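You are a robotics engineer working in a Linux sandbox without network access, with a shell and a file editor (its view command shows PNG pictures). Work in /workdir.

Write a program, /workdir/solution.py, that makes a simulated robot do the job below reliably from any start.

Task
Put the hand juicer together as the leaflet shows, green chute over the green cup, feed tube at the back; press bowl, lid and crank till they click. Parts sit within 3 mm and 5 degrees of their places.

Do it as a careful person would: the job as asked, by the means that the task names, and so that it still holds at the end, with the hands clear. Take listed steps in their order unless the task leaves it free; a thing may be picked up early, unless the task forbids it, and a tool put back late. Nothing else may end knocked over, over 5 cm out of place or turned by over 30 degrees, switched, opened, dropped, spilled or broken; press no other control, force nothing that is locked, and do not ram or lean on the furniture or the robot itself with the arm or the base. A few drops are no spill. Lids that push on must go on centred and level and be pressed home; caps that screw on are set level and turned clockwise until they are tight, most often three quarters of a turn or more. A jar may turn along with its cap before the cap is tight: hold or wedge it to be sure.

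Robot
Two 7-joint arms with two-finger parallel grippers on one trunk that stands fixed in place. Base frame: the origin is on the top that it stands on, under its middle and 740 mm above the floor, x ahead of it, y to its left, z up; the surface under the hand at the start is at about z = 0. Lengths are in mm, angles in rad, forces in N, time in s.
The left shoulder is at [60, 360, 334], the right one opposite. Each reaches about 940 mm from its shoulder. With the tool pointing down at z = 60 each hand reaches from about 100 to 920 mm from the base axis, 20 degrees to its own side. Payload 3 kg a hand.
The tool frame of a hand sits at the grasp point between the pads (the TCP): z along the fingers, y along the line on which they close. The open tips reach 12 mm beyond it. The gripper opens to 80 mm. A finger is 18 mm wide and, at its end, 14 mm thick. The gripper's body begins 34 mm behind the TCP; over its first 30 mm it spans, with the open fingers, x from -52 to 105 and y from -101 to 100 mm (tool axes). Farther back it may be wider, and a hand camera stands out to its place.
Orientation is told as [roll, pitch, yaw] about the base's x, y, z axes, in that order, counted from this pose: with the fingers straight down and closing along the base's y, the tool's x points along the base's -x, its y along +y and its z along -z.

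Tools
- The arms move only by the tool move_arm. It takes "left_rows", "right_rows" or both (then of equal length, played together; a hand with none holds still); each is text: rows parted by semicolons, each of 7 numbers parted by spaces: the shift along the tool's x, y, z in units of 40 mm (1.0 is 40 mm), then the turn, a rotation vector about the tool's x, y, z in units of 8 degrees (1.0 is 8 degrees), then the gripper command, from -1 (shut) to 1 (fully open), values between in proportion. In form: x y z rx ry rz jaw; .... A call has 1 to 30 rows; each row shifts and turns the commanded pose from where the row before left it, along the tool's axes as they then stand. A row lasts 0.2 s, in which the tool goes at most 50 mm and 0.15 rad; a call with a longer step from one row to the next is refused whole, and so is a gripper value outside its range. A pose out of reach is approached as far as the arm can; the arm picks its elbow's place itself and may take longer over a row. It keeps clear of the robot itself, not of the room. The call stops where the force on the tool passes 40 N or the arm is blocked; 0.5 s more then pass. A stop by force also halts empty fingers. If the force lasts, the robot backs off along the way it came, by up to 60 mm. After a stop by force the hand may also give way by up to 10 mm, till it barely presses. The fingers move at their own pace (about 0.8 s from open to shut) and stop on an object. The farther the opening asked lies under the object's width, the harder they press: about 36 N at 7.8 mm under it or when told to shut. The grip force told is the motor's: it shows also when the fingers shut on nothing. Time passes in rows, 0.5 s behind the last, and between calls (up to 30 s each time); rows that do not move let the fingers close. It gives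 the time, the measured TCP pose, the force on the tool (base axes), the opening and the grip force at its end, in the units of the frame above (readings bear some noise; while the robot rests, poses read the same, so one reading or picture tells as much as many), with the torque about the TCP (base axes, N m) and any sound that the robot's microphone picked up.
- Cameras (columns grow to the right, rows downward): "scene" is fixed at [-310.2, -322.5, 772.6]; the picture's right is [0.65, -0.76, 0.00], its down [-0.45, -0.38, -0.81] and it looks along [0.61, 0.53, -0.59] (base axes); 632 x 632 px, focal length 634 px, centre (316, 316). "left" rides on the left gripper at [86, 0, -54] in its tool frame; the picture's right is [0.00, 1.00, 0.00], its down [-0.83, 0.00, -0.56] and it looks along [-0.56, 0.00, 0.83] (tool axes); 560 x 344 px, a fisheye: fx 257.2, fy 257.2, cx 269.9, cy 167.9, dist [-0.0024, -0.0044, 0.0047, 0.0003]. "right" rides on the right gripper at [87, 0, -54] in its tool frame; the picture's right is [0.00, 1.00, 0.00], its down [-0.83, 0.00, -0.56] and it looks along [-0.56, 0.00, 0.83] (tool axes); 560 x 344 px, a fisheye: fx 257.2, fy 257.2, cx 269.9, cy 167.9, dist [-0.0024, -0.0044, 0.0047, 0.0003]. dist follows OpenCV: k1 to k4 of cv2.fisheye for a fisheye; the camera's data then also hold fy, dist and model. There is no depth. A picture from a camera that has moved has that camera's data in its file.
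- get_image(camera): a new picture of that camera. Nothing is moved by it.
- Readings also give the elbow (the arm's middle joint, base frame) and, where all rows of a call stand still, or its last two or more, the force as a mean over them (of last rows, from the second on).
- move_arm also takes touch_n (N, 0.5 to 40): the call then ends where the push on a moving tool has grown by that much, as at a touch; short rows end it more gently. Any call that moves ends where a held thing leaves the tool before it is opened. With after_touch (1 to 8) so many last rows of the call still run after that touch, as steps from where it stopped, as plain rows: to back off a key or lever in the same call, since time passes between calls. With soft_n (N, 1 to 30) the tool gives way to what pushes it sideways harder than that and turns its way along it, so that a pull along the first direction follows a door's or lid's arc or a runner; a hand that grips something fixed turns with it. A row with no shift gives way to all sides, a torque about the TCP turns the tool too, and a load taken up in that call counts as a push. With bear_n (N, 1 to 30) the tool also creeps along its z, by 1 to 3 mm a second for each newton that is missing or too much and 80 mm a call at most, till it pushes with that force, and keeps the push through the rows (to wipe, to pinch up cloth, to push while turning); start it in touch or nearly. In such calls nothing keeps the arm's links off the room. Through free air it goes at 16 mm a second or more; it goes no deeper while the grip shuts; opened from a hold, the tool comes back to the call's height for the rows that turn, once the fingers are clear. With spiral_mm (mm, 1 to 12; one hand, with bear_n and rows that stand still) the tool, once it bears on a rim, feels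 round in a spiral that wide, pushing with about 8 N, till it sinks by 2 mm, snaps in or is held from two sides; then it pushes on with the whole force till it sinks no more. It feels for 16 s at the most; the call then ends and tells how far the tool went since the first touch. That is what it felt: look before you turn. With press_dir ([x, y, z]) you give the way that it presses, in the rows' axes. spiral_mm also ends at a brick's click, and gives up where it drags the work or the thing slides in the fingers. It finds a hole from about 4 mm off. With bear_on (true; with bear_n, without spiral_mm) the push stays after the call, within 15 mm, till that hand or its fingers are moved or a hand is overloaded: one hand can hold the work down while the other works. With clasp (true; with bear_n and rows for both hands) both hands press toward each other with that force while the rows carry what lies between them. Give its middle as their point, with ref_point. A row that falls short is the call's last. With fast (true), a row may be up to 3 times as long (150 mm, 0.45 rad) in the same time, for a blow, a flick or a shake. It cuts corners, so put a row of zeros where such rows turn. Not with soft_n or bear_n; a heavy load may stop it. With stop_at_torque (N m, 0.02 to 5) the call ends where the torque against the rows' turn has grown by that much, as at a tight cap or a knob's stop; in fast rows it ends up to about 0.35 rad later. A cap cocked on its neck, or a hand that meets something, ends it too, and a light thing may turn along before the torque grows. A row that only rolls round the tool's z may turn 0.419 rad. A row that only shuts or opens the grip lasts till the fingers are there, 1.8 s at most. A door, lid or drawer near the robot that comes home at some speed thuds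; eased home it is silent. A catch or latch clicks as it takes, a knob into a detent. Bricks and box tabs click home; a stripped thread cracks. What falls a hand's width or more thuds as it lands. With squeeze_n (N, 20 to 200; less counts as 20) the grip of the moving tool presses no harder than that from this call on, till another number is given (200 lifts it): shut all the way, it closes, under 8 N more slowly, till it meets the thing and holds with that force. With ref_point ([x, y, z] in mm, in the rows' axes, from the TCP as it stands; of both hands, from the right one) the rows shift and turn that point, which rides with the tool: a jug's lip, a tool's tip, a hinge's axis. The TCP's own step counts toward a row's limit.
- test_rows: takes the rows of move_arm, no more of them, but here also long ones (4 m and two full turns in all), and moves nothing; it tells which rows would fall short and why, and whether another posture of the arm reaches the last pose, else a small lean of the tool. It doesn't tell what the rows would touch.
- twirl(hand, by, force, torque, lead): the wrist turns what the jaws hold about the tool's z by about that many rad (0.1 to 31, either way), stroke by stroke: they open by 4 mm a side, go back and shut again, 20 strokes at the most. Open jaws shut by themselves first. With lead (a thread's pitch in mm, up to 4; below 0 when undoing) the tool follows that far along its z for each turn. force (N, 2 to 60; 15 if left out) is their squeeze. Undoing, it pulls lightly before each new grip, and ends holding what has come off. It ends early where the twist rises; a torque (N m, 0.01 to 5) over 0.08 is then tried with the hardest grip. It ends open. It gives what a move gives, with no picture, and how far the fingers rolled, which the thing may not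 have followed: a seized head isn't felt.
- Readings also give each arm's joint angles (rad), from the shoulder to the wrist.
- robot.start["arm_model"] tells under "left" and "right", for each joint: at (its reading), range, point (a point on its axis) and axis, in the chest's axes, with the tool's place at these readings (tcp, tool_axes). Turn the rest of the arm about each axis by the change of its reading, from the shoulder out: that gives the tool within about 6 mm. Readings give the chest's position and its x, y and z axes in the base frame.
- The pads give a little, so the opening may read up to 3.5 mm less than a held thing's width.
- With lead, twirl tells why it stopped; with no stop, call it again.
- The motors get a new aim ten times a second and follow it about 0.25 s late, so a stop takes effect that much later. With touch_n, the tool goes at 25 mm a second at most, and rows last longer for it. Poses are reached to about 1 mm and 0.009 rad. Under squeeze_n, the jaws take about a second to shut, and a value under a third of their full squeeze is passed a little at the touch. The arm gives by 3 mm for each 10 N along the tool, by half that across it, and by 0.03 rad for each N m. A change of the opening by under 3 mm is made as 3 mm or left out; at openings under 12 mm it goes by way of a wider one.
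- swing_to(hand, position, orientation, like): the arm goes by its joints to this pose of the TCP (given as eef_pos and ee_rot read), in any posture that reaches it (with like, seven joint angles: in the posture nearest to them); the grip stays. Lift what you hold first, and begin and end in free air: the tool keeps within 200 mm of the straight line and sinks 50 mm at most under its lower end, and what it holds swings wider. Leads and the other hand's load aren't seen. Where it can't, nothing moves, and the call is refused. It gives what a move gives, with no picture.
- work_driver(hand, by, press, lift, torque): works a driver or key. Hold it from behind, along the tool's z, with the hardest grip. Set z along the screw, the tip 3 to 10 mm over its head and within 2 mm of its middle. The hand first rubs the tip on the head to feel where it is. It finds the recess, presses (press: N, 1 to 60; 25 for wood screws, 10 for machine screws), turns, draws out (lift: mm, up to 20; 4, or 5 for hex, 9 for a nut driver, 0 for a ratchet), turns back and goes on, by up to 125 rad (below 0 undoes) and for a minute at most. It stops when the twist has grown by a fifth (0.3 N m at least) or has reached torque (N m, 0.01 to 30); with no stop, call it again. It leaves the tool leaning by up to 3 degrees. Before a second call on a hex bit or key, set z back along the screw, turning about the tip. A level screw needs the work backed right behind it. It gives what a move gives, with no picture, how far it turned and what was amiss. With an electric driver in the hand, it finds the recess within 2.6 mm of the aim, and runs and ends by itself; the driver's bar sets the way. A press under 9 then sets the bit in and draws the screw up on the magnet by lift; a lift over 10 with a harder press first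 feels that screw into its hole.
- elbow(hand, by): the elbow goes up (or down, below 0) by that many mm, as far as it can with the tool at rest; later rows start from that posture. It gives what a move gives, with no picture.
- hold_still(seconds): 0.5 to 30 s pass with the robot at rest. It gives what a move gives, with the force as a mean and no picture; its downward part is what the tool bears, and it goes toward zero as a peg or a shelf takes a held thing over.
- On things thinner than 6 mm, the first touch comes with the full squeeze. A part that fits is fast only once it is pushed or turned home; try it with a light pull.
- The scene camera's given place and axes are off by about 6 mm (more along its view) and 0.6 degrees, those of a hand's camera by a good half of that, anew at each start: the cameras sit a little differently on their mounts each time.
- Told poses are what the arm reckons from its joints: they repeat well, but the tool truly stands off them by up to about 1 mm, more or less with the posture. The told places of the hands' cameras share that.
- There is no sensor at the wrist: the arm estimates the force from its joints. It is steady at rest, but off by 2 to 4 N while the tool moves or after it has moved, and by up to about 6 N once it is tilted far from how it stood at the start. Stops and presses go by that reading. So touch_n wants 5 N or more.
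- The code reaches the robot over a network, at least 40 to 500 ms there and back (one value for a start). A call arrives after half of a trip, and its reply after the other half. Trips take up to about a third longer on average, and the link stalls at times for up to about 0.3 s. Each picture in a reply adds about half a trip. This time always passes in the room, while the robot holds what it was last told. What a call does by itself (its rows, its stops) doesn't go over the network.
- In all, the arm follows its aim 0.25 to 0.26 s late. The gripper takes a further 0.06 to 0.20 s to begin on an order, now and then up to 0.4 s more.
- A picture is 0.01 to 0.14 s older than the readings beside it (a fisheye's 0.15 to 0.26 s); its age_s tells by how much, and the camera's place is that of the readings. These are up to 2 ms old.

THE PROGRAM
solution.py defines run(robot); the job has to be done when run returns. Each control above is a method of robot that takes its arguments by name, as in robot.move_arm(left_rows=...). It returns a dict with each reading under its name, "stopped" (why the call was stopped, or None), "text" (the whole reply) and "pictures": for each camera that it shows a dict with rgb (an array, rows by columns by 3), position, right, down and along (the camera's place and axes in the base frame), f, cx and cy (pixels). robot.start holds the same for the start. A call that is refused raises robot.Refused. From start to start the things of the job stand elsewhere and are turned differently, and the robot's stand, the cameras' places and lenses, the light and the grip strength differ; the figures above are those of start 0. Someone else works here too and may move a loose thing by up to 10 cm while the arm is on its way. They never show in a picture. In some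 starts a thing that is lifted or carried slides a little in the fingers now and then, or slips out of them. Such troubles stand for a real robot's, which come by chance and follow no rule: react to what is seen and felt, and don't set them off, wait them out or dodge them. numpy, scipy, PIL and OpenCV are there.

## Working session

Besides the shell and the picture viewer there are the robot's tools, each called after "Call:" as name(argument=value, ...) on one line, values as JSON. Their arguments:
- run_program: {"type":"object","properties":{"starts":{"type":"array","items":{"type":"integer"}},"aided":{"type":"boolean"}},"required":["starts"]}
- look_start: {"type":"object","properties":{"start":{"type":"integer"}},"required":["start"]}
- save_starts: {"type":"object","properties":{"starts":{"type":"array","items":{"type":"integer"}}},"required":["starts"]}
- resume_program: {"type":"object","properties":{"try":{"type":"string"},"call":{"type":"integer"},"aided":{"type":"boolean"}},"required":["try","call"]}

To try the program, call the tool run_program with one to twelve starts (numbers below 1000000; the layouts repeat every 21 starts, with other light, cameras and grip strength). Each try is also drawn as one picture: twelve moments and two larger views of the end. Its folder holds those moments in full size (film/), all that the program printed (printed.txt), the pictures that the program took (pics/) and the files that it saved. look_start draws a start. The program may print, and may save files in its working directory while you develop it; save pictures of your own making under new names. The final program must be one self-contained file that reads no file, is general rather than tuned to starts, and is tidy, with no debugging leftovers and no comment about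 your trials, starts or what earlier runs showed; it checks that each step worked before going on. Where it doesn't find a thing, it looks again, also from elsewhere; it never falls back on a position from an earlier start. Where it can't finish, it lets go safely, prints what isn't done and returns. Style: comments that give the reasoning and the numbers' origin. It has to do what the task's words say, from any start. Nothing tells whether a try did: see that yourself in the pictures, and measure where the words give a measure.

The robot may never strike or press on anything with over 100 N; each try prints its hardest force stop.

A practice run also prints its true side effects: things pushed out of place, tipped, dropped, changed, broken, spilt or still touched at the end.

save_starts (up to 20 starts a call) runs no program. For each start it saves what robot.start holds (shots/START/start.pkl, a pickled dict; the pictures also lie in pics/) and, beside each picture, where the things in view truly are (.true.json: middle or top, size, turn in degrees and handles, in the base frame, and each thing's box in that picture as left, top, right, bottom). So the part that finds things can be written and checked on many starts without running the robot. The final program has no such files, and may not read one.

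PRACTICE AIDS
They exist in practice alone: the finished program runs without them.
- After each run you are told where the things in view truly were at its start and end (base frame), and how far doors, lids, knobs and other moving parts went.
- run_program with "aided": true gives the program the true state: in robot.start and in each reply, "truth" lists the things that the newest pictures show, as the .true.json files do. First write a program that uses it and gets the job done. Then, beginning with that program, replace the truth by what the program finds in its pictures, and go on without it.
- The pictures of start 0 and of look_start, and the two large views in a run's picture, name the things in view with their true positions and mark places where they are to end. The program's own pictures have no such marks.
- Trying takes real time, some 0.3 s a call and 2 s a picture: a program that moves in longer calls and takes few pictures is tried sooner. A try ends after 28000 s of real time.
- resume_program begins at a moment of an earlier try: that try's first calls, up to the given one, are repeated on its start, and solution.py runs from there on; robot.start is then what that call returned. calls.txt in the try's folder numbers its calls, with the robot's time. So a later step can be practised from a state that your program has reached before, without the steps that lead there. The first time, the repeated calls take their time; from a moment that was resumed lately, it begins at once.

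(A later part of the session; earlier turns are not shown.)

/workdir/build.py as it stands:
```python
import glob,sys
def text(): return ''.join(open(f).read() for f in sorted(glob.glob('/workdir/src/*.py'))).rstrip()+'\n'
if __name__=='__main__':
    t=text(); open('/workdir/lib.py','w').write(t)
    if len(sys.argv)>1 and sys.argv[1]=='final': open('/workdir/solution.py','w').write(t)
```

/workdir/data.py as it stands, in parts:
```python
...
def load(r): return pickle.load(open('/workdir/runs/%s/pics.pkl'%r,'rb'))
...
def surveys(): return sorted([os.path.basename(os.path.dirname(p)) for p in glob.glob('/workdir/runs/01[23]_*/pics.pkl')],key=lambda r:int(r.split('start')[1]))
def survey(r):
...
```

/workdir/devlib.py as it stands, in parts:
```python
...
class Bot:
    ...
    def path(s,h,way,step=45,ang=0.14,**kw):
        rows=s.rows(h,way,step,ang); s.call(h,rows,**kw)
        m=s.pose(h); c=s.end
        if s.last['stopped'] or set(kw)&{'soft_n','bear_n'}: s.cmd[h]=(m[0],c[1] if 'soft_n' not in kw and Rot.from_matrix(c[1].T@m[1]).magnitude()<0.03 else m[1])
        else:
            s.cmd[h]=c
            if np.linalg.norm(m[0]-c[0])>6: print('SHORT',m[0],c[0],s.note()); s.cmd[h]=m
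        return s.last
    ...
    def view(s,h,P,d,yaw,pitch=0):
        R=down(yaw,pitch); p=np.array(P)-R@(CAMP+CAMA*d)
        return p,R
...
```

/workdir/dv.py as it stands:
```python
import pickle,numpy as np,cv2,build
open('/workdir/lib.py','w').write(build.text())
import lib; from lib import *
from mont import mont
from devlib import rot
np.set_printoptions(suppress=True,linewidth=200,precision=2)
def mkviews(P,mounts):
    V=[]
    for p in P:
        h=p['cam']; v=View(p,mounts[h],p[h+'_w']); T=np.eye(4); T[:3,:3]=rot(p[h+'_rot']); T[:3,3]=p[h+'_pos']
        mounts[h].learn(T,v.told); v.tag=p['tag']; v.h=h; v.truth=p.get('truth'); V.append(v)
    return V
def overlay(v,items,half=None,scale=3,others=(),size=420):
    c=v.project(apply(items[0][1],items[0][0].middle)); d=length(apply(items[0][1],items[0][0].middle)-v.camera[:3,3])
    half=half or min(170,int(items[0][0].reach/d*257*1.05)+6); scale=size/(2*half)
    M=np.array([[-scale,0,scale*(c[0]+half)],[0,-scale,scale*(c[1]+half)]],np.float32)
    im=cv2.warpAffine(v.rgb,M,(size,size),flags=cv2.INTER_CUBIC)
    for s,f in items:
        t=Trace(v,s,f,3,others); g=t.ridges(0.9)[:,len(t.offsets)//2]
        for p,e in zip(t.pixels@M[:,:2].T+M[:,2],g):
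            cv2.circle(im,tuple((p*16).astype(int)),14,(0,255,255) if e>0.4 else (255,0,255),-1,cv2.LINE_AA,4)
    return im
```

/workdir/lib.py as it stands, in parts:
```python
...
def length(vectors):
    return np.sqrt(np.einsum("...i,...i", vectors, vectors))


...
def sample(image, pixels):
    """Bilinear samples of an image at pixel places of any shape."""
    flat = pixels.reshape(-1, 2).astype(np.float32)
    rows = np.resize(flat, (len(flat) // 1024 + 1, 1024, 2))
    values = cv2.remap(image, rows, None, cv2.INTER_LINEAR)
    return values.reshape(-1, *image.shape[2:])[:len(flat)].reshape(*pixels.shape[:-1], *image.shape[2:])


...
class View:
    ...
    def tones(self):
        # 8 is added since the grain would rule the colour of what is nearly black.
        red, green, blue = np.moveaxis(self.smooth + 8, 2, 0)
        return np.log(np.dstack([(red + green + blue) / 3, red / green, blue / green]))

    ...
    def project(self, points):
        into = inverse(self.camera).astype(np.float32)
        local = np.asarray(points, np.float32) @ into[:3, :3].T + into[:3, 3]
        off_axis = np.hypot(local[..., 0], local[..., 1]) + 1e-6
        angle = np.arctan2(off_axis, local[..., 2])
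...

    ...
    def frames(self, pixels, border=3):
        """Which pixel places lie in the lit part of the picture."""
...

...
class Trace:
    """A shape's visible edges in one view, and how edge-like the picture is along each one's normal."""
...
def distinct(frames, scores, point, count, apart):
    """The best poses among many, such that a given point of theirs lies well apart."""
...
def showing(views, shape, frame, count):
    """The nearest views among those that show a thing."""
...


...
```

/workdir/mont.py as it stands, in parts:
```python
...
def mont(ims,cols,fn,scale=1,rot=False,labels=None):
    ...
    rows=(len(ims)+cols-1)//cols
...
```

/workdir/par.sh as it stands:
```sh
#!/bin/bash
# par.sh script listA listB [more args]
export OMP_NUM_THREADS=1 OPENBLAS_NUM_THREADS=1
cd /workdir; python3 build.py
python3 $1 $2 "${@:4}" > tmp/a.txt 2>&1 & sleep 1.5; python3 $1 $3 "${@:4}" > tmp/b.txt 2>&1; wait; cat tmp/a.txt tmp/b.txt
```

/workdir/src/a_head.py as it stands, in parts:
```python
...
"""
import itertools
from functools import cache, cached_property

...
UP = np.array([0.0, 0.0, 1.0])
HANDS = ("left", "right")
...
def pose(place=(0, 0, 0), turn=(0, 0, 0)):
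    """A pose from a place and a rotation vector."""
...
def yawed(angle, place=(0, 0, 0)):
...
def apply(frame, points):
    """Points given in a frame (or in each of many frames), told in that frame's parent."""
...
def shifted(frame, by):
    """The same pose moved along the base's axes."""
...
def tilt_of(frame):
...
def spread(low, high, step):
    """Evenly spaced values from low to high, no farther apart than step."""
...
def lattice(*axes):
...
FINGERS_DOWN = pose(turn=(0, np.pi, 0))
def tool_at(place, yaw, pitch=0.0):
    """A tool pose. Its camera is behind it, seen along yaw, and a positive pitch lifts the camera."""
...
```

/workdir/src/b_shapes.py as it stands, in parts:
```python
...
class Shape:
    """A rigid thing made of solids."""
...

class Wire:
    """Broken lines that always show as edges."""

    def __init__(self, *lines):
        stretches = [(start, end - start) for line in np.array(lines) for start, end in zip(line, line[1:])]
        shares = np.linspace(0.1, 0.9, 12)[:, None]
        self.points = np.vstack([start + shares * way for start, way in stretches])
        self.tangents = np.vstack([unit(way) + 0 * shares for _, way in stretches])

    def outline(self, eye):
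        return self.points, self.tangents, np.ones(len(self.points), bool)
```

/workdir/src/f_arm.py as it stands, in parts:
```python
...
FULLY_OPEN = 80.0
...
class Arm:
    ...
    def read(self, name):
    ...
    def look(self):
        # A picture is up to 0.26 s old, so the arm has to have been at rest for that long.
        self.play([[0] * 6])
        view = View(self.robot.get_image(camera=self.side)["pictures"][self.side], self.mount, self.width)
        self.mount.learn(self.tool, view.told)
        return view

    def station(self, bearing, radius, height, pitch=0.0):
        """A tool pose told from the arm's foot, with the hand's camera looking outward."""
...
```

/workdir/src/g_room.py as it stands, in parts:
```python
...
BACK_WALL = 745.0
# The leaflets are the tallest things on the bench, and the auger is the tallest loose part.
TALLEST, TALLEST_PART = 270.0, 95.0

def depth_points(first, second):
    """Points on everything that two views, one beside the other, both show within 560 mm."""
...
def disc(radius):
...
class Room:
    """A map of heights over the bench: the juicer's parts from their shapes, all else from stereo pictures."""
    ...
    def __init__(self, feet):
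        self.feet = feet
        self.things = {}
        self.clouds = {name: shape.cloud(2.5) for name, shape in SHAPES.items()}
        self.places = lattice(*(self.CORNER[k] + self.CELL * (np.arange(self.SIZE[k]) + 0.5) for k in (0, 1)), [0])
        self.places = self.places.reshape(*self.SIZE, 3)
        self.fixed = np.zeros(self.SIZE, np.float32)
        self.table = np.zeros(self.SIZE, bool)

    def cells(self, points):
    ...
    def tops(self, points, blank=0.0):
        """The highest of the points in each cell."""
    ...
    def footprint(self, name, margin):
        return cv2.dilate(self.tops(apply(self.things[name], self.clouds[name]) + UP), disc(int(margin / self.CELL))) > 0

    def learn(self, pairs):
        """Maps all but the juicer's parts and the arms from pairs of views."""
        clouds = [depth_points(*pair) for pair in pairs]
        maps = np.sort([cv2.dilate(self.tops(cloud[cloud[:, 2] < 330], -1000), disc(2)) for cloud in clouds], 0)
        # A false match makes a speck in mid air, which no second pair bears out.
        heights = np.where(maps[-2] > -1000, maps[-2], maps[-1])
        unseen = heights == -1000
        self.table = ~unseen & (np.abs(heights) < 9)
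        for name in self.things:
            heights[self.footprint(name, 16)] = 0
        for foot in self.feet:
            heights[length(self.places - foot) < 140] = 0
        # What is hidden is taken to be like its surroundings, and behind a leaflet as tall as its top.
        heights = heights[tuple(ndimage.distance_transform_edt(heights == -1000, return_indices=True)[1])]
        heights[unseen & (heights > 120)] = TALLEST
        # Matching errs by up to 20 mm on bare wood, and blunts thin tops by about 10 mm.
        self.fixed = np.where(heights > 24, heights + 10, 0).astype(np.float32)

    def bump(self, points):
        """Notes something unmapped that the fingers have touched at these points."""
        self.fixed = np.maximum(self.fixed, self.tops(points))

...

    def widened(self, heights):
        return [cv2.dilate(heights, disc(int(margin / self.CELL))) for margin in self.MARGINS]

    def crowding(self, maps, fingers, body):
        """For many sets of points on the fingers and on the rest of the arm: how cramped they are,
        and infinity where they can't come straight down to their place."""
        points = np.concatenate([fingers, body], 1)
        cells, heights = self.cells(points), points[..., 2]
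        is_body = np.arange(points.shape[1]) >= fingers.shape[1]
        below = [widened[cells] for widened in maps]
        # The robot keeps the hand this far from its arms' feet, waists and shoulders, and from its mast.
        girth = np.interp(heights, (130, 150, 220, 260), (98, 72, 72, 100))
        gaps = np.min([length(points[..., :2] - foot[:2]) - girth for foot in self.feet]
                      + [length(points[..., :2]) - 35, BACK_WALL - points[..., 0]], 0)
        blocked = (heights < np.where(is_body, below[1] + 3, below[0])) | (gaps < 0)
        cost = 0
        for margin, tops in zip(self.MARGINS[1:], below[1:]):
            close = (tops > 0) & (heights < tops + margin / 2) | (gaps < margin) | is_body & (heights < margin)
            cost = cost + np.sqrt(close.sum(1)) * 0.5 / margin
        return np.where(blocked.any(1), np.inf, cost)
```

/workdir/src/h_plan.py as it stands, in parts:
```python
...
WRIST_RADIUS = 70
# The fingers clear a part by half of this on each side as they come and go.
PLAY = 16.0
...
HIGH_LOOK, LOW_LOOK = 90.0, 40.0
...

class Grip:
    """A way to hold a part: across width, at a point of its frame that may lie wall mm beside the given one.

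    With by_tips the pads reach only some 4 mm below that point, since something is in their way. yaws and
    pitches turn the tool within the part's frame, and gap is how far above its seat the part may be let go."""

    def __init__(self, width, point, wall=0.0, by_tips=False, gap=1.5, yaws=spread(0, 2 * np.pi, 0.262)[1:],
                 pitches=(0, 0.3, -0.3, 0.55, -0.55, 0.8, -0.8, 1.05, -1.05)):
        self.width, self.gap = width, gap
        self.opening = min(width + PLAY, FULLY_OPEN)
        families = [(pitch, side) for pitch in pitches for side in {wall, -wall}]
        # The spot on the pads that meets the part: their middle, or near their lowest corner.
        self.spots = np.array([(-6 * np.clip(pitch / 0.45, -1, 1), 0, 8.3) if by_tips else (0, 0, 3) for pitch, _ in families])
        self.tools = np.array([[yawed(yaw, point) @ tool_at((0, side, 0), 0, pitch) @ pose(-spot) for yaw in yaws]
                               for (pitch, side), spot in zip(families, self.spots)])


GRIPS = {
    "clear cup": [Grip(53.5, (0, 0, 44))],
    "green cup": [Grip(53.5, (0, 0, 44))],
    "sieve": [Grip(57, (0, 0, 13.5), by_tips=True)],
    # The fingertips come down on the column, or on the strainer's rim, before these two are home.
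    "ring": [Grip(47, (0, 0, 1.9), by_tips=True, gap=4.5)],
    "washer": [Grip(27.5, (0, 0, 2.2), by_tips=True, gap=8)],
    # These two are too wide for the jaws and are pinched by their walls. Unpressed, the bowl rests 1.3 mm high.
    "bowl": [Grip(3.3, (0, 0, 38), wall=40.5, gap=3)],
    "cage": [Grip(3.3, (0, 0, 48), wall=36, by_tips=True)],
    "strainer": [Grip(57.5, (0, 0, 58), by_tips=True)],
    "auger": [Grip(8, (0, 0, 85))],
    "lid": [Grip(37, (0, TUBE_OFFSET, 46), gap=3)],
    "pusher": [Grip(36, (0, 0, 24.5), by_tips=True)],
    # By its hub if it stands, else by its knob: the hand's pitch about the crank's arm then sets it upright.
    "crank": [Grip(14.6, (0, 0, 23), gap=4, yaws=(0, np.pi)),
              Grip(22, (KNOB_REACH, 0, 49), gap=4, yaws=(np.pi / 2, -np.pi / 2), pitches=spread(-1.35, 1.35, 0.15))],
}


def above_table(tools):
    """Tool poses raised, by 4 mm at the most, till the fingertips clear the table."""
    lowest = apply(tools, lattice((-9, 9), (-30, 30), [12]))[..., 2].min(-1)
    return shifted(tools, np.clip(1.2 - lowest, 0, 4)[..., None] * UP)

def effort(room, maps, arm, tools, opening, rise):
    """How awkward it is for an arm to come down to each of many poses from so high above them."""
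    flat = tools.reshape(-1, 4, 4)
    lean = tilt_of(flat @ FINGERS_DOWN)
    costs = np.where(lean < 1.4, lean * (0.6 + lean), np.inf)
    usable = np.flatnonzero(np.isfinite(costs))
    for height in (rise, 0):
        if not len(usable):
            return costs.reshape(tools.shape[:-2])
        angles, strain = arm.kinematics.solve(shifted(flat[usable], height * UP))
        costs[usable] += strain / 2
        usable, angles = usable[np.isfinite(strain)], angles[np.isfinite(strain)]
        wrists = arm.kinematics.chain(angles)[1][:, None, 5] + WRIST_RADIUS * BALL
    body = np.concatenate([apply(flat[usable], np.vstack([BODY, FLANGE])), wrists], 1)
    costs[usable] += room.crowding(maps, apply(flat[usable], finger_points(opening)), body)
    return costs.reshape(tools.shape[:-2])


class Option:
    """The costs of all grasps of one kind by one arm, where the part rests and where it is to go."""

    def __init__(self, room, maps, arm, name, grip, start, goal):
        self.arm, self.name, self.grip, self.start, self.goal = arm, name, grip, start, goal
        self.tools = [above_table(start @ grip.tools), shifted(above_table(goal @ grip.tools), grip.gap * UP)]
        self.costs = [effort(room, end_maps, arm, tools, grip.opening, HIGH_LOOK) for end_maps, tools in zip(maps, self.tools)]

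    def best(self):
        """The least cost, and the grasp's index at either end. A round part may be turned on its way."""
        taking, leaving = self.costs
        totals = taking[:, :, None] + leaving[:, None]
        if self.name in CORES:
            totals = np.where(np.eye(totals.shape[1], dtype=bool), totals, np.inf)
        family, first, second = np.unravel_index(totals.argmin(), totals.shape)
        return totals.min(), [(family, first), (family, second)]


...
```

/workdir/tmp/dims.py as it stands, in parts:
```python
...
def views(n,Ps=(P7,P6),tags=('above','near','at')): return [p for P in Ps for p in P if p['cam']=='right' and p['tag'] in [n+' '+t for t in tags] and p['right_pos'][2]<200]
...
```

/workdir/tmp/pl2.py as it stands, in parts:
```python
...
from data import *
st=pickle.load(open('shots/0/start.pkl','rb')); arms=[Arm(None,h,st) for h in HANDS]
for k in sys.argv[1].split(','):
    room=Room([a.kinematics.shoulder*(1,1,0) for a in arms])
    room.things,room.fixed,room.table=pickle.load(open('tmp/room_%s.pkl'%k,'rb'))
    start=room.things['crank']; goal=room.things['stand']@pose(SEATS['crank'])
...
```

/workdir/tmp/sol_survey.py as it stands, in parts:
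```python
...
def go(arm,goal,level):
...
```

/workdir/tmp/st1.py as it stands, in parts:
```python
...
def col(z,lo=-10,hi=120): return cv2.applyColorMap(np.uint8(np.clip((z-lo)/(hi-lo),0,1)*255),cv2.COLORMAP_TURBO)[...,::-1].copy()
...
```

View /workdir/tmp/o.png

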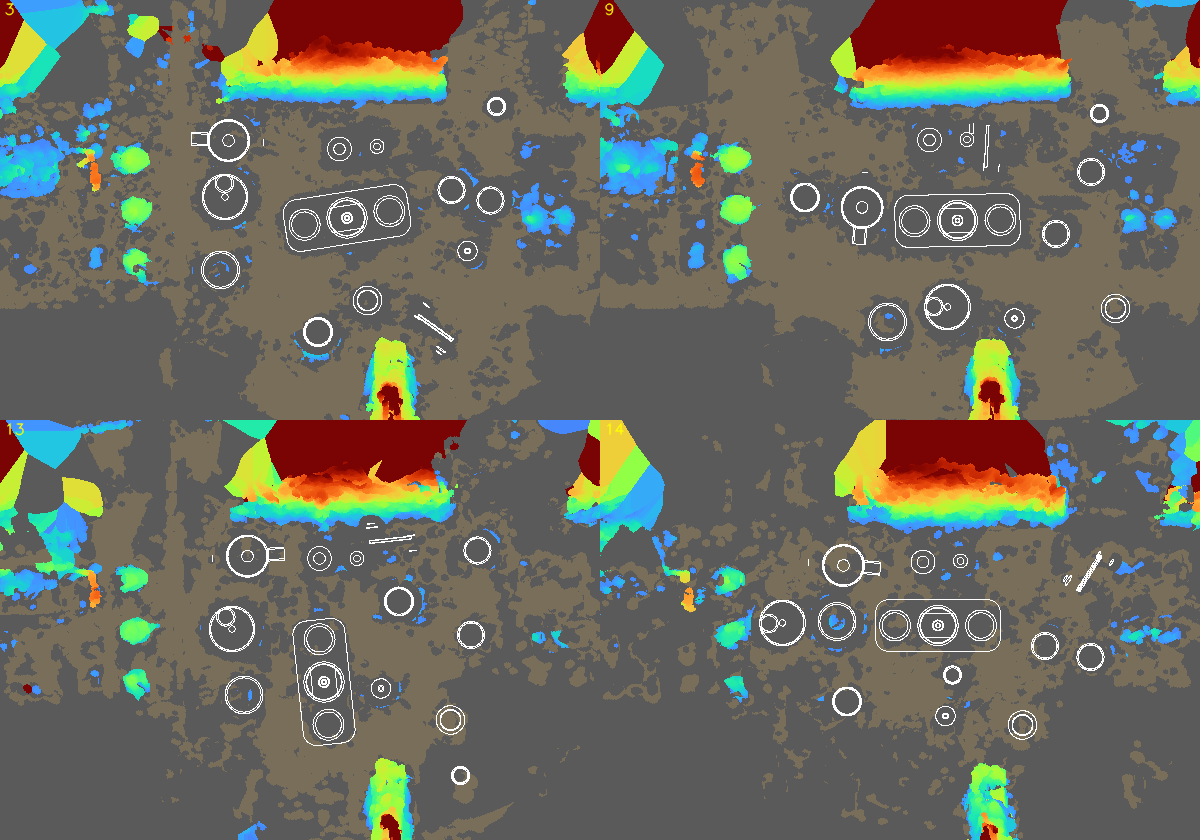

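```bash
cd /workdir; python3 - <<'E'
import re
def sub(f,a,b):
    t=open(f).read(); assert t.count(a)==1,(f,a,t.count(a)); open(f,'w').write(t.replace(a,b))
sub('src/a_head.py','import itertools\n','import copy\nimport itertools\n')
sub('src/b_shapes.py','''class Wire:''','''def joined(members):
    """One shape of many, each given with its pose."""
    solids = []
    for shape, frame in members:
        for solid in map(copy.copy, shape.solids):
            solid.frame = frame @ solid.frame
            solids.append(solid)
    return Shape(*solids)


class Wire:''')
sub('src/f_arm.py','''        self.mount.learn(self.tool, view.told)
        return view''','''        self.mount.learn(self.tool, view.told)
        # The joints' friction holds the tool some 0.7 mm off its aim; from here on rows make up for that.
        self.aim = view.tool
        return view''')
sub('src/g_room.py','''        return cv2.dilate(self.tops(apply(self.things[name], self.clouds[name]) + UP), disc(int(margin / self.CELL))) > 0
''','''        covered = self.tops(apply(self.things[name], self.clouds[name]), -np.inf) > -np.inf
        return ndimage.binary_fill_holes(cv2.dilate(np.uint8(covered), disc(int(margin / self.CELL))))
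''')
sub('src/g_room.py','''            heights[self.footprint(name, 16)] = 0
''','''            # Matching smears a thing over its surroundings, the lower the farther out.
            heights[self.footprint(name, 14) | self.footprint(name, 34) & (heights < 42)] = 0
''')
sub('src/g_room.py','''        heights[unseen & (heights > 120)] = TALLEST
        # Matching errs by up to 20 mm on bare wood, and blunts thin tops by about 10 mm.
        self.fixed = np.where(heights > 24, heights + 10, 0).astype(np.float32)
''','''        heights[unseen & (heights > 120)] = TALLEST
        # Matching errs by up to 20 mm on bare wood, and by up to 45 mm in specks of a few square cm.
        patches, count = ndimage.label(heights > 24)
        is_speck = (np.bincount(patches.ravel()) < 60) & (ndimage.maximum(heights, patches, range(count + 1)) < 45)
        # It also blunts thin tops by about 10 mm.
        self.fixed = np.where((patches > 0) & ~is_speck[patches], heights + 10, 0).astype(np.float32)
''')
sub('src/g_room.py','''    def crowding(self''','''    def depth(self, tops, points):
        """By how much each set of points has to rise to lie above a map."""
        return np.maximum(tops[self.cells(points)] - points[..., 2], 0).max(-1)

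    def crowding(self''')
t=open('src/h_plan.py').read()
i=t.index('class Grip:'); j=t.index('def effort(')
t=t[:i]+'''class Grip:
    """A way to hold a part: across width, at a point of its frame that may lie wall mm beside the given one.

    reach is how far the fingertips go past that point. yaws and pitches turn the tool within the part's
    frame, after the turn of roll about its x. gap is how far above its seat the part may be let go."""

    def __init__(self, width, point, reach=9.0, wall=0.0, gap=1.5, roll=0.0, yaws=spread(0, 2 * np.pi, 0.262)[1:],
                 pitches=(0, 0.3, -0.3, 0.55, -0.55, 0.8, -0.8, 1.05, -1.05)):
        self.width, self.gap = width, gap
        self.opening = min(width + PLAY, FULLY_OPEN)
        families = [(pitch, side) for pitch in pitches for side in {wall, -wall}]
        # Where little room is left under the point, a leaning tool meets it with its pads' lowest corner.
        self.spots = np.array([(-6 * np.clip(pitch / 0.45, -1, 1) * (reach < 5), 0, FINGERTIPS - reach)
                               for pitch, _ in families])
        self.tools = np.array([[pose(point, (roll, 0, 0)) @ yawed(yaw) @ tool_at((0, side, 0), 0, pitch) @ pose(-spot)
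                                for yaw in yaws] for (pitch, side), spot in zip(families, self.spots)])


ACROSS, ALONG, ALL_ROUND = (0, np.pi), (np.pi / 2, -np.pi / 2), spread(-2.4, 2.4, 0.15)
GRIPS = {
    "clear cup": [Grip(53.5, (0, 0, 44))],
    "green cup": [Grip(53.5, (0, 0, 44))],
    "sieve": [Grip(57, (0, 0, 13.5), reach=3.7)],
    # The fingertips come down on the column, or on the strainer's rim, before these two are home.
    "ring": [Grip(47, (0, 0, 1.9), reach=3.7, gap=4.5)],
    "washer": [Grip(27.5, (0, 0, 2.2), reach=3.7, gap=8)],
    # These two are too wide for the jaws and are pinched by their walls. Unpressed, the bowl rests 1.3 mm high.
    "bowl": [Grip(3.3, (0, 0, 38), wall=40.5, gap=3)],
    "cage": [Grip(3.3, (0, 0, 48), reach=3.7, wall=36)],
    "strainer": [Grip(57.5, (0, 0, 58), reach=3.7)],
    "auger": [Grip(8, (0, 0, 85))],
    "lid": [Grip(37, (0, TUBE_OFFSET, 46), gap=3)],
    "pusher": [Grip(36, (0, 0, 24.5), reach=3.7)],
    # By its hub if it stands, else by its knob: the hand's pitch about the crank's arm then sets it
    # upright. The last three serve to pull a lying crank into the open first.
    "crank": [Grip(14.6, (0, 0, 23), gap=4, yaws=ACROSS),
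              Grip(22, (KNOB_REACH, 0, 49), reach=6.5, gap=4, yaws=ALONG, pitches=ALL_ROUND),
              Grip(14.6, (0, 0, 10), reach=5.5, yaws=ALONG, pitches=ALL_ROUND),
              *[Grip(5.2, (38, 0, 26.6), reach=6.5, roll=roll, yaws=ACROSS) for roll in ALONG]],
}
# Presses are planned like grasps: the fingertips come down on the bowl's rim, on the lid to both sides
# of its middle, and, shut, on the crank's hub.
PRESSES = {name: Grip(opening - PLAY, (0, 0, top + 3), reach=0, pitches=(0, 0.3, -0.3))
           for name, opening, top in (("bowl", 72, 46.3), ("lid", 50, 31.9), ("crank", 0, 30.9))}


def above_table(tools, opening):
    """Tool poses raised, by 5 mm at the most, till the fingertips clear the table."""
    lowest = apply(tools, lattice((-9, 9), np.array([-1, 1]) * (opening / 2 + 14), [FINGERTIPS]))[..., 2].min(-1)
    return shifted(tools, np.clip(1.2 - lowest, 0, 5)[..., None] * UP)


'''+t[j:]
t=t.replace('''# The fingers clear a part''','''FINGERTIPS = 12.0
# The fingers clear a part''')
t=t.replace("costs = np.where(lean < 1.4, lean * (0.6 + lean), np.inf)","""# The other arm waits ahead of its own foot, so reaching far over to that side is cramped.
    over = np.maximum(-flat[:, 1, 3] * np.sign(arm.kinematics.shoulder[1]) - 80, 0) / 100
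    costs = np.where(lean < 1.5, lean * (0.6 + lean) + over * (arm.side == "left"), np.inf)""")
i=t.index('class Option:')
t=t[:i]+'''class Spot:
    """A pose of a part, and how awkward each grasp is there for each arm."""

    def __init__(self, room, arms, name, frame, leaving=False, grips=None):
        self.name, self.frame, self.leaving = name, frame, leaving
        heights = room.heights(without=name)
        self.maps = room.widened(heights if leaving else np.maximum(heights, room.tops(apply(frame, room.clouds[name]))))
        self.costs = {(arm, grip): effort(room, self.maps, arm, self.tools(grip), grip.opening)
                      for arm in arms for grip in grips or GRIPS[name]}

    def tools(self, grip):
        return shifted(above_table(self.frame @ grip.tools, grip.opening), self.leaving * grip.gap * UP)


class Carry:
    """The best way to carry a part from one spot to another. A round part may be turned on its way."""

    def __init__(self, start, goal, busy_arm=None):
        self.name, self.spots, self.cost = start.name, (start, goal), np.inf
        for (arm, grip), taking in start.costs.items():
            # A change of arms takes time, so it has to be worth something.
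            totals = taking[:, :, None] + goal.costs[arm, grip][:, None] + 0.4 * (arm is not busy_arm)
            if self.name in CORES:
                totals = np.where(np.eye(totals.shape[1], dtype=bool), totals, np.inf)
            if totals.min() < self.cost:
                family, first, second = np.unravel_index(totals.argmin(), totals.shape)
                self.cost, self.arm, self.grip, self.picks = totals.min(), arm, grip, [(family, first), (family, second)]


'''
t=t.replace("def effort(room, maps, arm, tools, opening, rise):\n    \"\"\"How awkward it is for an arm to come down to each of many poses from so high above them.","def effort(room, maps, arm, tools, opening):\n    \"\"\"How awkward it is for an arm to come down to each of many poses.").replace("for height in (rise, 0):","for height in (HIGH_LOOK, 0):")
t=t.replace("""    # The other arm waits ahead of its own foot, so reaching far over to that side is cramped.
    over = np.maximum(-flat[:, 1, 3] * np.sign(arm.kinematics.shoulder[1]) - 80, 0) / 100
    costs = np.where(lean < 1.5, lean * (0.6 + lean) + over * (arm.side == "left"), np.inf)""","""    # The right arm waits ahead of its own foot, where the left one can't come close.
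    near_other = np.maximum(-60 - flat[:, 1, 3], 0) / 100 * (arm.side == "left")
    costs = np.where(lean < 1.5, lean * (0.6 + lean) + near_other, np.inf)""")
open('src/h_plan.py','w').write(t)
E
cat > tmp/pl1.py <<'E'
import sys; sys.path.insert(0,'/workdir')
from data import *
import time
places=lattice(np.arange(-20,660,4.),np.arange(-330,770,4.),[0])
st=pickle.load(open('shots/0/start.pkl','rb')); arms=[Arm(None,h,st) for h in HANDS]
for r in [x for x in surveys() if x.split('start')[1] in sys.argv[1].split(',')]:
    V,T=survey(r); room=Room([a.kinematics.shoulder*(1,1,0) for a in arms]); k=r.split('start')[1]
    room.things=pickle.load(open('tmp/room_%s.pkl'%k,'rb'))[0]
    t=time.time(); room.learn(zip(V[::2],V[1::2])); line=[]; t1=time.time()
    pickle.dump((room.things,room.fixed,room.table),open('tmp/room_%s.pkl'%k,'wb')); busy=arms[1]
    for n in SEATS:
        goal=T['stand']@pose(SEATS[n]); A=Spot(room,arms,n,room.things[n]); B=Spot(room,arms,n,goal,True); o=Carry(A,B,busy)
        if np.isfinite(o.cost): busy=o.arm; line.append('%s %s%s %.1f t%.1f/%.1f'%(n[:6],o.arm.side[0].upper(),GRIPS[n].index(o.grip) or '',o.cost,*[tilt_of(s.tools(o.grip)[i]@FINGERS_DOWN) for s,i in zip(o.spots,o.picks)]))
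        else: line.append('%s NONE %s'%(n,[(np.isfinite(A.costs[q]).sum().item(),np.isfinite(B.costs[q]).sum().item()) for q in A.costs]))
        room.things[n]=goal
        if n in PRESSES: line.append('P'+'/'.join('%.1f'%c.min() for c in Spot(room,arms,n,goal,grips=[PRESSES[n]]).costs.values()))
    print(r[9:],'%.0f+%.0fs'%(t1-t,time.time()-t1),' | '.join(line),flush=True)
E
./par.sh tmp/pl1.py 0,1,2,3,4,6 9,10,12,13,14,17
```

```text
0 4+6s clear  R 1.2 t0.0/0.0 | green  R 1.1 t0.0/0.0 | sieve R 1.3 t0.0/0.0 | ring R 2.6 t0.3/0.3 | bowl L 2.3 t0.0/0.0 | P1.6/0.9 | cage R 1.9 t0.0/0.0 | strain R 2.0 t0.3/0.3 | auger R 1.1 t0.0/0.0 | washer R 1.8 t0.0/0.0 | lid L 2.5 t0.3/0.3 | P1.8/1.0 | pusher R 2.2 t0.0/0.0 | crank NONE [(0, 0), (0, 35), (0, 15), (0, 0), (0, 0), (0, 0), (0, 38), (0, 27), (0, 0), (0, 0)] | P1.4/0.8
1 4+6s clear  R 1.6 t0.0/0.0 | green  R 2.2 t0.3/0.3 | sieve R 3.6 t0.5/0.5 | ring R 1.6 t0.0/0.0 | bowl R 1.2 t0.0/0.0 | P1.7/0.9 | cage R 1.4 t0.0/0.0 | strain R 1.5 t0.0/0.0 | auger R 1.0 t0.0/0.0 | washer R 1.7 t0.0/0.0 | lid R 1.6 t0.0/0.0 | P1.9/1.0 | pusher R 2.5 t0.3/0.3 | crank L1 5.5 t0.9/0.8 | P1.6/0.8
2 4+6s clear  R 1.9 t0.3/0.3 | green  R 2.0 t0.3/0.3 | sieve R 1.7 t0.0/0.0 | ring R 1.7 t0.0/0.0 | bowl R 1.3 t0.0/0.0 | P1.1/0.9 | cage R 1.4 t0.0/0.0 | strain R 1.6 t0.0/0.0 | auger R 2.6 t0.5/0.6 | washer R 1.7 t0.0/0.0 | lid R 1.1 t0.0/0.0 | P1.1/1.0 | pusher R 1.6 t0.0/0.0 | crank NONE [(0, 0), (1, 39), (3, 24), (0, 0), (0, 0), (0, 0), (5, 40), (3, 26), (0, 0), (0, 0)] | P0.9/0.8
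3 4+6s clear  R 1.4 t0.0/0.0 | green  R 2.0 t0.3/0.3 | sieve R 1.5 t0.0/0.0 | ring R 1.6 t0.0/0.0 | bowl R 1.3 t0.0/0.0 | P1.3/0.9 | cage R 1.5 t0.0/0.0 | strain R 1.6 t0.0/0.0 | auger R 2.5 t0.6/0.5 | washer R 1.7 t0.0/0.0 | lid R 1.1 t0.0/0.0 | P1.3/1.0 | pusher R 1.5 t0.0/0.0 | crank NONE [(0, 0), (6, 40), (2, 21), (0, 0), (0, 0), (0, 0), (0, 40), (1, 22), (0, 0), (0, 0)] | P1.1/0.8
4 4+6s clear  R 1.7 t0.0/0.0 | green  R 2.1 t0.3/0.3 | sieve R 3.3 t0.6/0.5 | ring R 1.7 t0.0/0.0 | bowl R 1.3 t0.0/0.0 | P1.0/0.9 | cage R 1.5 t0.0/0.0 | strain R 1.6 t0.0/0.0 | auger L 2.7 t0.3/0.3 | washer L 2.0 t0.0/0.0 | lid R 1.5 t0.0/0.0 | P1.1/1.0 | pusher R 1.5 t0.0/0.0 | crank R1 4.1 t0.4/1.2 | P0.9/0.8
6 4+4s clear  R 2.2 t0.3/0.3 | green  R 1.1 t0.0/0.0 | sieve R 2.1 t0.3/0.3 | ring R 4.6 t0.8/0.8 | bowl L 4.5 t0.5/0.5 | P4.3/0.9 | cage L 3.6 t0.5/0.5 | strain L 3.5 t0.5/0.5 | auger R 1.9 t0.3/0.3 | washer R 2.6 t0.3/0.3 | lid L 4.0 t0.5/0.5 | P4.8/1.1 | pusher R 2.3 t0.3/0.3 | crank R1 1.3 t0.2/0.1 | P3.0/1.4
9 4+7s clear  R 1.9 t0.3/0.3 | green  R 1.5 t0.0/0.0 | sieve L 5.8 t0.6/0.6 | ring L 2.0 t0.0/0.0 | bowl R 1.6 t0.0/0.0 | P1.2/0.9 | cage R 1.4 t0.0/0.0 | strain R 1.6 t0.0/0.0 | auger L 1.8 t0.0/0.0 | washer NONE [(0, 196), (0, 202)] | lid R 1.5 t0.0/0.0 | P1.2/1.0 | pusher R 1.5 t0.0/0.0 | crank NONE [(0, 0), (0, 37), (0, 23), (2, 0), (0, 0), (0, 0), (0, 37), (0, 23), (5, 0), (0, 0)] | P1.0/0.8
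10 4+5s clear  R 1.9 t0.3/0.3 | green  R 1.1 t0.0/0.0 | sieve R 1.9 t0.3/0.3 | ring R 1.7 t0.0/0.0 | bowl L 3.1 t0.3/0.3 | P2.5/0.9 | cage L 5.6 t1.0/1.0 | strain R 1.9 t0.0/0.0 | auger R 1.0 t0.0/0.0 | washer R 1.7 t0.0/0.0 | lid L 2.8 t0.3/0.3 | P2.4/1.0 | pusher R 1.9 t0.0/0.0 | crank R1 1.1 t0.1/0.0 | P2.0/0.8
12 4+6s clear  R 1.4 t0.0/0.0 | green  R 1.9 t0.3/0.3 | sieve R 1.4 t0.0/0.0 | ring R 1.7 t0.0/0.0 | bowl R 1.2 t0.0/0.0 | P1.2/0.9 | cage R 1.5 t0.0/0.0 | strain R 1.5 t0.0/0.0 | auger L 2.5 t0.0/0.0 | washer R 2.2 t0.0/0.0 | lid R 1.1 t0.0/0.0 | P1.3/1.0 | pusher R 1.6 t0.0/0.0 | crank R1 5.2 t0.4/1.4 | P1.0/0.8
13 4+6s clear  R 2.0 t0.3/0.3 | green  R 1.1 t0.0/0.0 | sieve R 3.1 t0.6/0.5 | ring R 1.6 t0.0/0.0 | bowl R 1.3 t0.0/0.0 | P2.1/0.9 | cage R 1.4 t0.0/0.0 | strain R 1.6 t0.0/0.0 | auger R 1.2 t0.0/0.0 | washer R 1.7 t0.0/0.0 | lid R 1.1 t0.0/0.0 | P2.3/1.0 | pusher L 3.9 t0.3/0.3 | crank NONE [(0, 0), (1, 25), (3, 20), (0, 0), (0, 0), (0, 0), (1, 35), (3, 19), (0, 0), (0, 0)] | P1.8/0.8
14 4+6s clear  R 1.8 t0.3/0.3 | green  R 2.9 t0.5/0.5 | sieve R 2.6 t0.3/0.3 | ring R 2.6 t0.3/0.3 | bowl R 1.3 t0.0/0.0 | P1.2/0.9 | cage R 1.4 t0.0/0.0 | strain R 1.9 t0.0/0.0 | auger R 1.0 t0.0/0.0 | washer R 1.8 t0.0/0.0 | lid R 2.0 t0.3/0.3 | P1.3/1.0 | pusher R 1.8 t0.0/0.0 | crank R1 4.4 t0.5/1.4 | P1.0/0.8
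17 4+6s clear  R 1.2 t0.0/0.0 | green  L 2.4 t0.0/0.0 | sieve L 2.2 t0.3/0.3 | ring R 2.1 t0.0/0.0 | bowl L 1.8 t0.0/0.0 | P1.3/0.9 | cage R 1.9 t0.0/0.0 | strain R 1.6 t0.0/0.0 | auger R 1.1 t0.0/0.0 | washer R 1.7 t0.0/0.0 | lid R 1.1 t0.0/0.0 | P1.3/1.0 | pusher R 1.6 t0.0/0.0 | crank R1 3.6 t0.7/0.9 | P1.1/0.8
```

```bash
cd /workdir; cat > tmp/pl3.py <<'E'
import sys; sys.path.insert(0,'/workdir'); sys.path.insert(0,'/workdir/tmp')
from data import *
from st1 import col
st=pickle.load(open('shots/0/start.pkl','rb')); arms=[Arm(None,h,st) for h in HANDS]
ims=[]
for k in sys.argv[1].split(','):
    room=Room([a.kinematics.shoulder*(1,1,0) for a in arms])
    room.things,room.fixed,room.table=pickle.load(open('tmp/room_%s.pkl'%k,'rb'))
    c=col(room.heights(),0,100); x,y=room.cells(room.things['washer'][:3,3])
    ims.append(cv2.resize(c[x-50:x+70,y-70:y+50][::-1,::-1],None,fx=3,fy=3,interpolation=cv2.INTER_NEAREST))
    r=[x for x in surveys() if x.endswith('start'+k)][0]; V,T=survey(r)
    for v in showing(V[::2],SHAPES['washer'],room.things['washer'],2):
        p=v.project(room.things['washer'][:3,3]).astype(int); im=v.rgb.copy()
        pts=Trace(v,SHAPES['crank'],room.things['crank'],1).pixels
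        im=cv2.resize(im,None,fx=2.5,fy=2.5,interpolation=cv2.INTER_CUBIC)
        for q in pts[::3]: cv2.circle(im,tuple(((q+0.5)*2.5).astype(int)),0,(255,0,0))
        im=np.pad(im,((200,200),(200,200),(0,0))); p=(p*2.5).astype(int)+200
        ims.append(im[p[1]-180:p[1]+180,p[0]-180:p[0]+180])
mont(ims,3,'tmp/o.png',1)
E
python3 tmp/pl3.py 0,9,13
```

```text
(no output)
```

View /workdir/tmp/o.png

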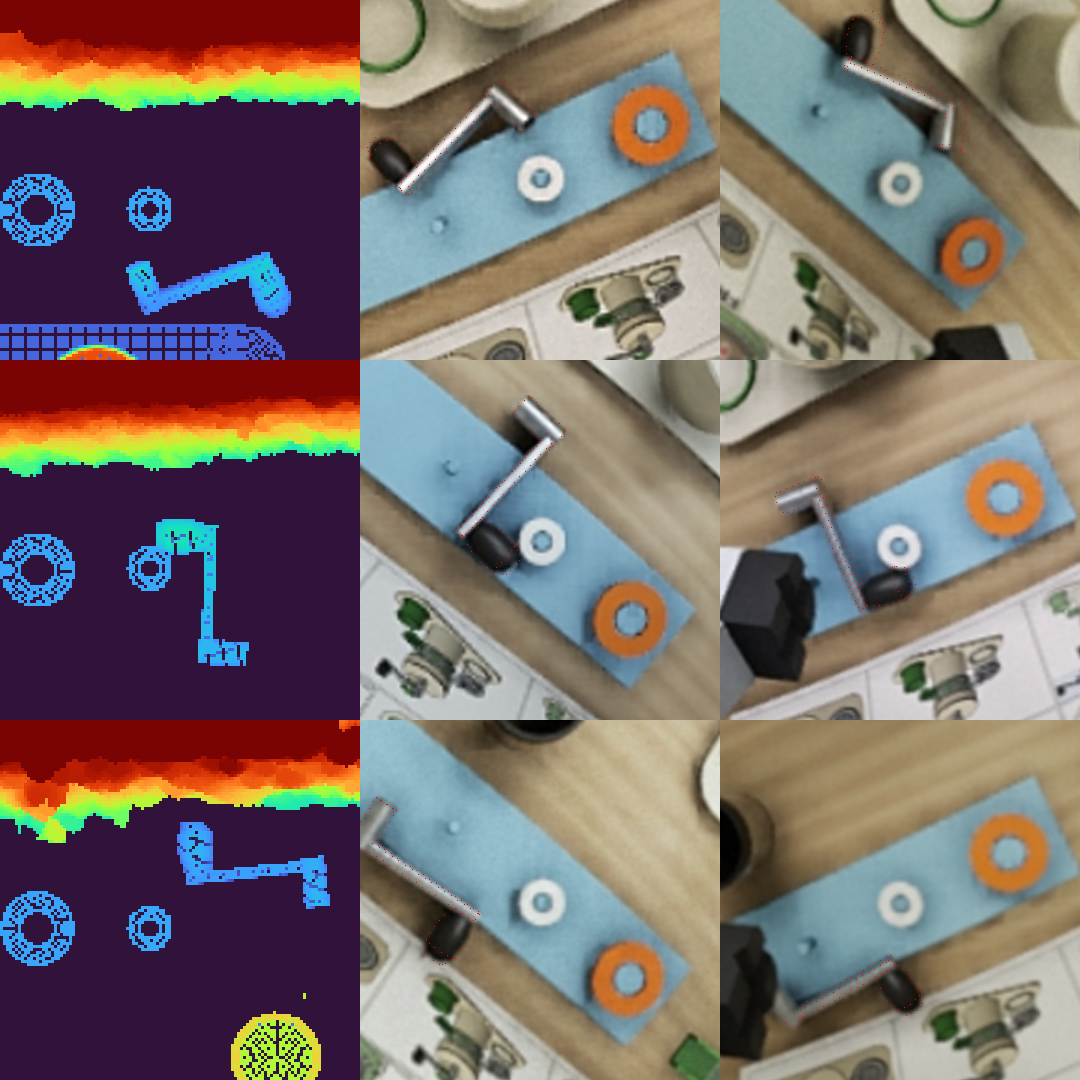

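```bash
cd /workdir; python3 - <<'E'
def sub(f,a,b):
    t=open(f).read(); assert t.count(a)==1,(f,a,t.count(a)); open(f,'w').write(t.replace(a,b))
f='src/g_room.py'
sub(f,'''        self.fixed = np.zeros(self.SIZE, np.float32)
        self.table = np.zeros(self.SIZE, bool)
''','''        # Till it has been seen, all of the bench counts as taken.
        self.fixed = np.full(self.SIZE, TALLEST, np.float32)
        self.bare = np.zeros(self.SIZE, bool)
''')
sub(f,'''    def learn(self, pairs):
        """Maps all but the juicer's parts and the arms from pairs of views."""
        clouds = [depth_points(*pair) for pair in pairs]
''','''    def votes(self, views, height, low, high):
        """In how many views each cell, at that height, has a log(red / blue) between low and high."""
        points, votes = self.places + height * UP, 0
        for view in views:
            pixels = view.project(points)
            warmth = sample(view.tones[..., 1] - view.tones[..., 2], pixels)
            votes = votes + (view.frames(pixels, 10) & (low < warmth) & (warmth < high))
        return votes

    def learn(self, views):
        """Maps all but the juicer's parts and the arms from views that come in pairs."""
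        clouds = [depth_points(*pair) for pair in zip(views[::2], views[1::2])]
''')
sub(f,'''        self.table = ~unseen & (np.abs(heights) < 9)
''','')
sub(f,'''heights + 10, 0).astype(np.float32)
''','''heights + 10, 0).astype(np.float32)
        # Flat things are told by their colour instead: the draining board is blue, and bare wood is warm.
        self.fixed = np.maximum(self.fixed, np.float32(BOARD) * (self.votes(views, BOARD, -1, -0.12) > 3))
        self.bare = self.votes(views, 0, 0.3, 0.9) > 2
''')
sub(f,"# The leaflets are the tallest things on the bench, and the auger is the tallest loose part.\nTALLEST, TALLEST_PART = 270.0, 95.0","# The heights of the leaflets, which are the tallest things on the bench, of the auger, which is the\n# tallest loose part, and of the draining board.\nTALLEST, TALLEST_PART, BOARD = 270.0, 95.0, 11.0")
sub(f,'''    def widened(self''','''    def open_places(self, name, count):
        """Places on the bare table, well apart, with the most room for a thing and for the hand round it."""
        free = self.bare & (self.heights(without=name) == 0) & (self.places[..., 0] > 120)
        for foot in self.feet:
            free &= length(self.places - foot) > 230
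        room = ndimage.distance_transform_edt(ndimage.binary_closing(free, iterations=2)) * self.CELL
        places, room = self.places[room > SHAPES[name].reach + 5], room[room > SHAPES[name].reach + 5]
        merits = np.minimum(room, 110) - 0.15 * length(places - self.things["stand"][:3, 3])
        return distinct(shifted(np.tile(np.eye(4), (len(places), 1, 1)), places), merits, (0, 0, 0), count, 90)[:, :3, 3]

    def widened(self''')
E
cat > tmp/pl4.py <<'E'
import sys; sys.path.insert(0,'/workdir'); sys.path.insert(0,'/workdir/tmp')
from data import *
from st1 import col
st=pickle.load(open('shots/0/start.pkl','rb')); arms=[Arm(None,h,st) for h in HANDS]
for r in [x for x in surveys() if x.split('start')[1] in sys.argv[1].split(',')]:
    V,T=survey(r); room=Room([a.kinematics.shoulder*(1,1,0) for a in arms]); k=r.split('start')[1]
    room.things=pickle.load(open('tmp/room_%s.pkl'%k,'rb'))[0]
    room.learn(V); pickle.dump((room.things,room.fixed,room.bare),open('tmp/room_%s.pkl'%k,'wb'))
    h=room.heights(); c=col(h,0,200); c[h==0]=(90,90,90); c[room.bare&(h==0)]=(150,120,70)
    for p in room.open_places('crank',3): x,y=room.cells(p); cv2.circle(c,(int(y),int(x)),26,(255,255,255))
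    cv2.imwrite('tmp/m_%s.png'%k,c[60:480,100:700][::-1,::-1,::-1])
E
./par.sh tmp/pl4.py 0,1,2,3,4,6 9,10,12,13,14,17; python3 -c "
from mont import *
import cv2
L='0,1,2,3,4,6,9,10,12,13,14,17'.split(',')
mont([cv2.imread('tmp/m_%s.png'%k)[...,::-1] for k in L],3,'tmp/o.png',0.75,labels=L)"
```

```text
(no output)
```

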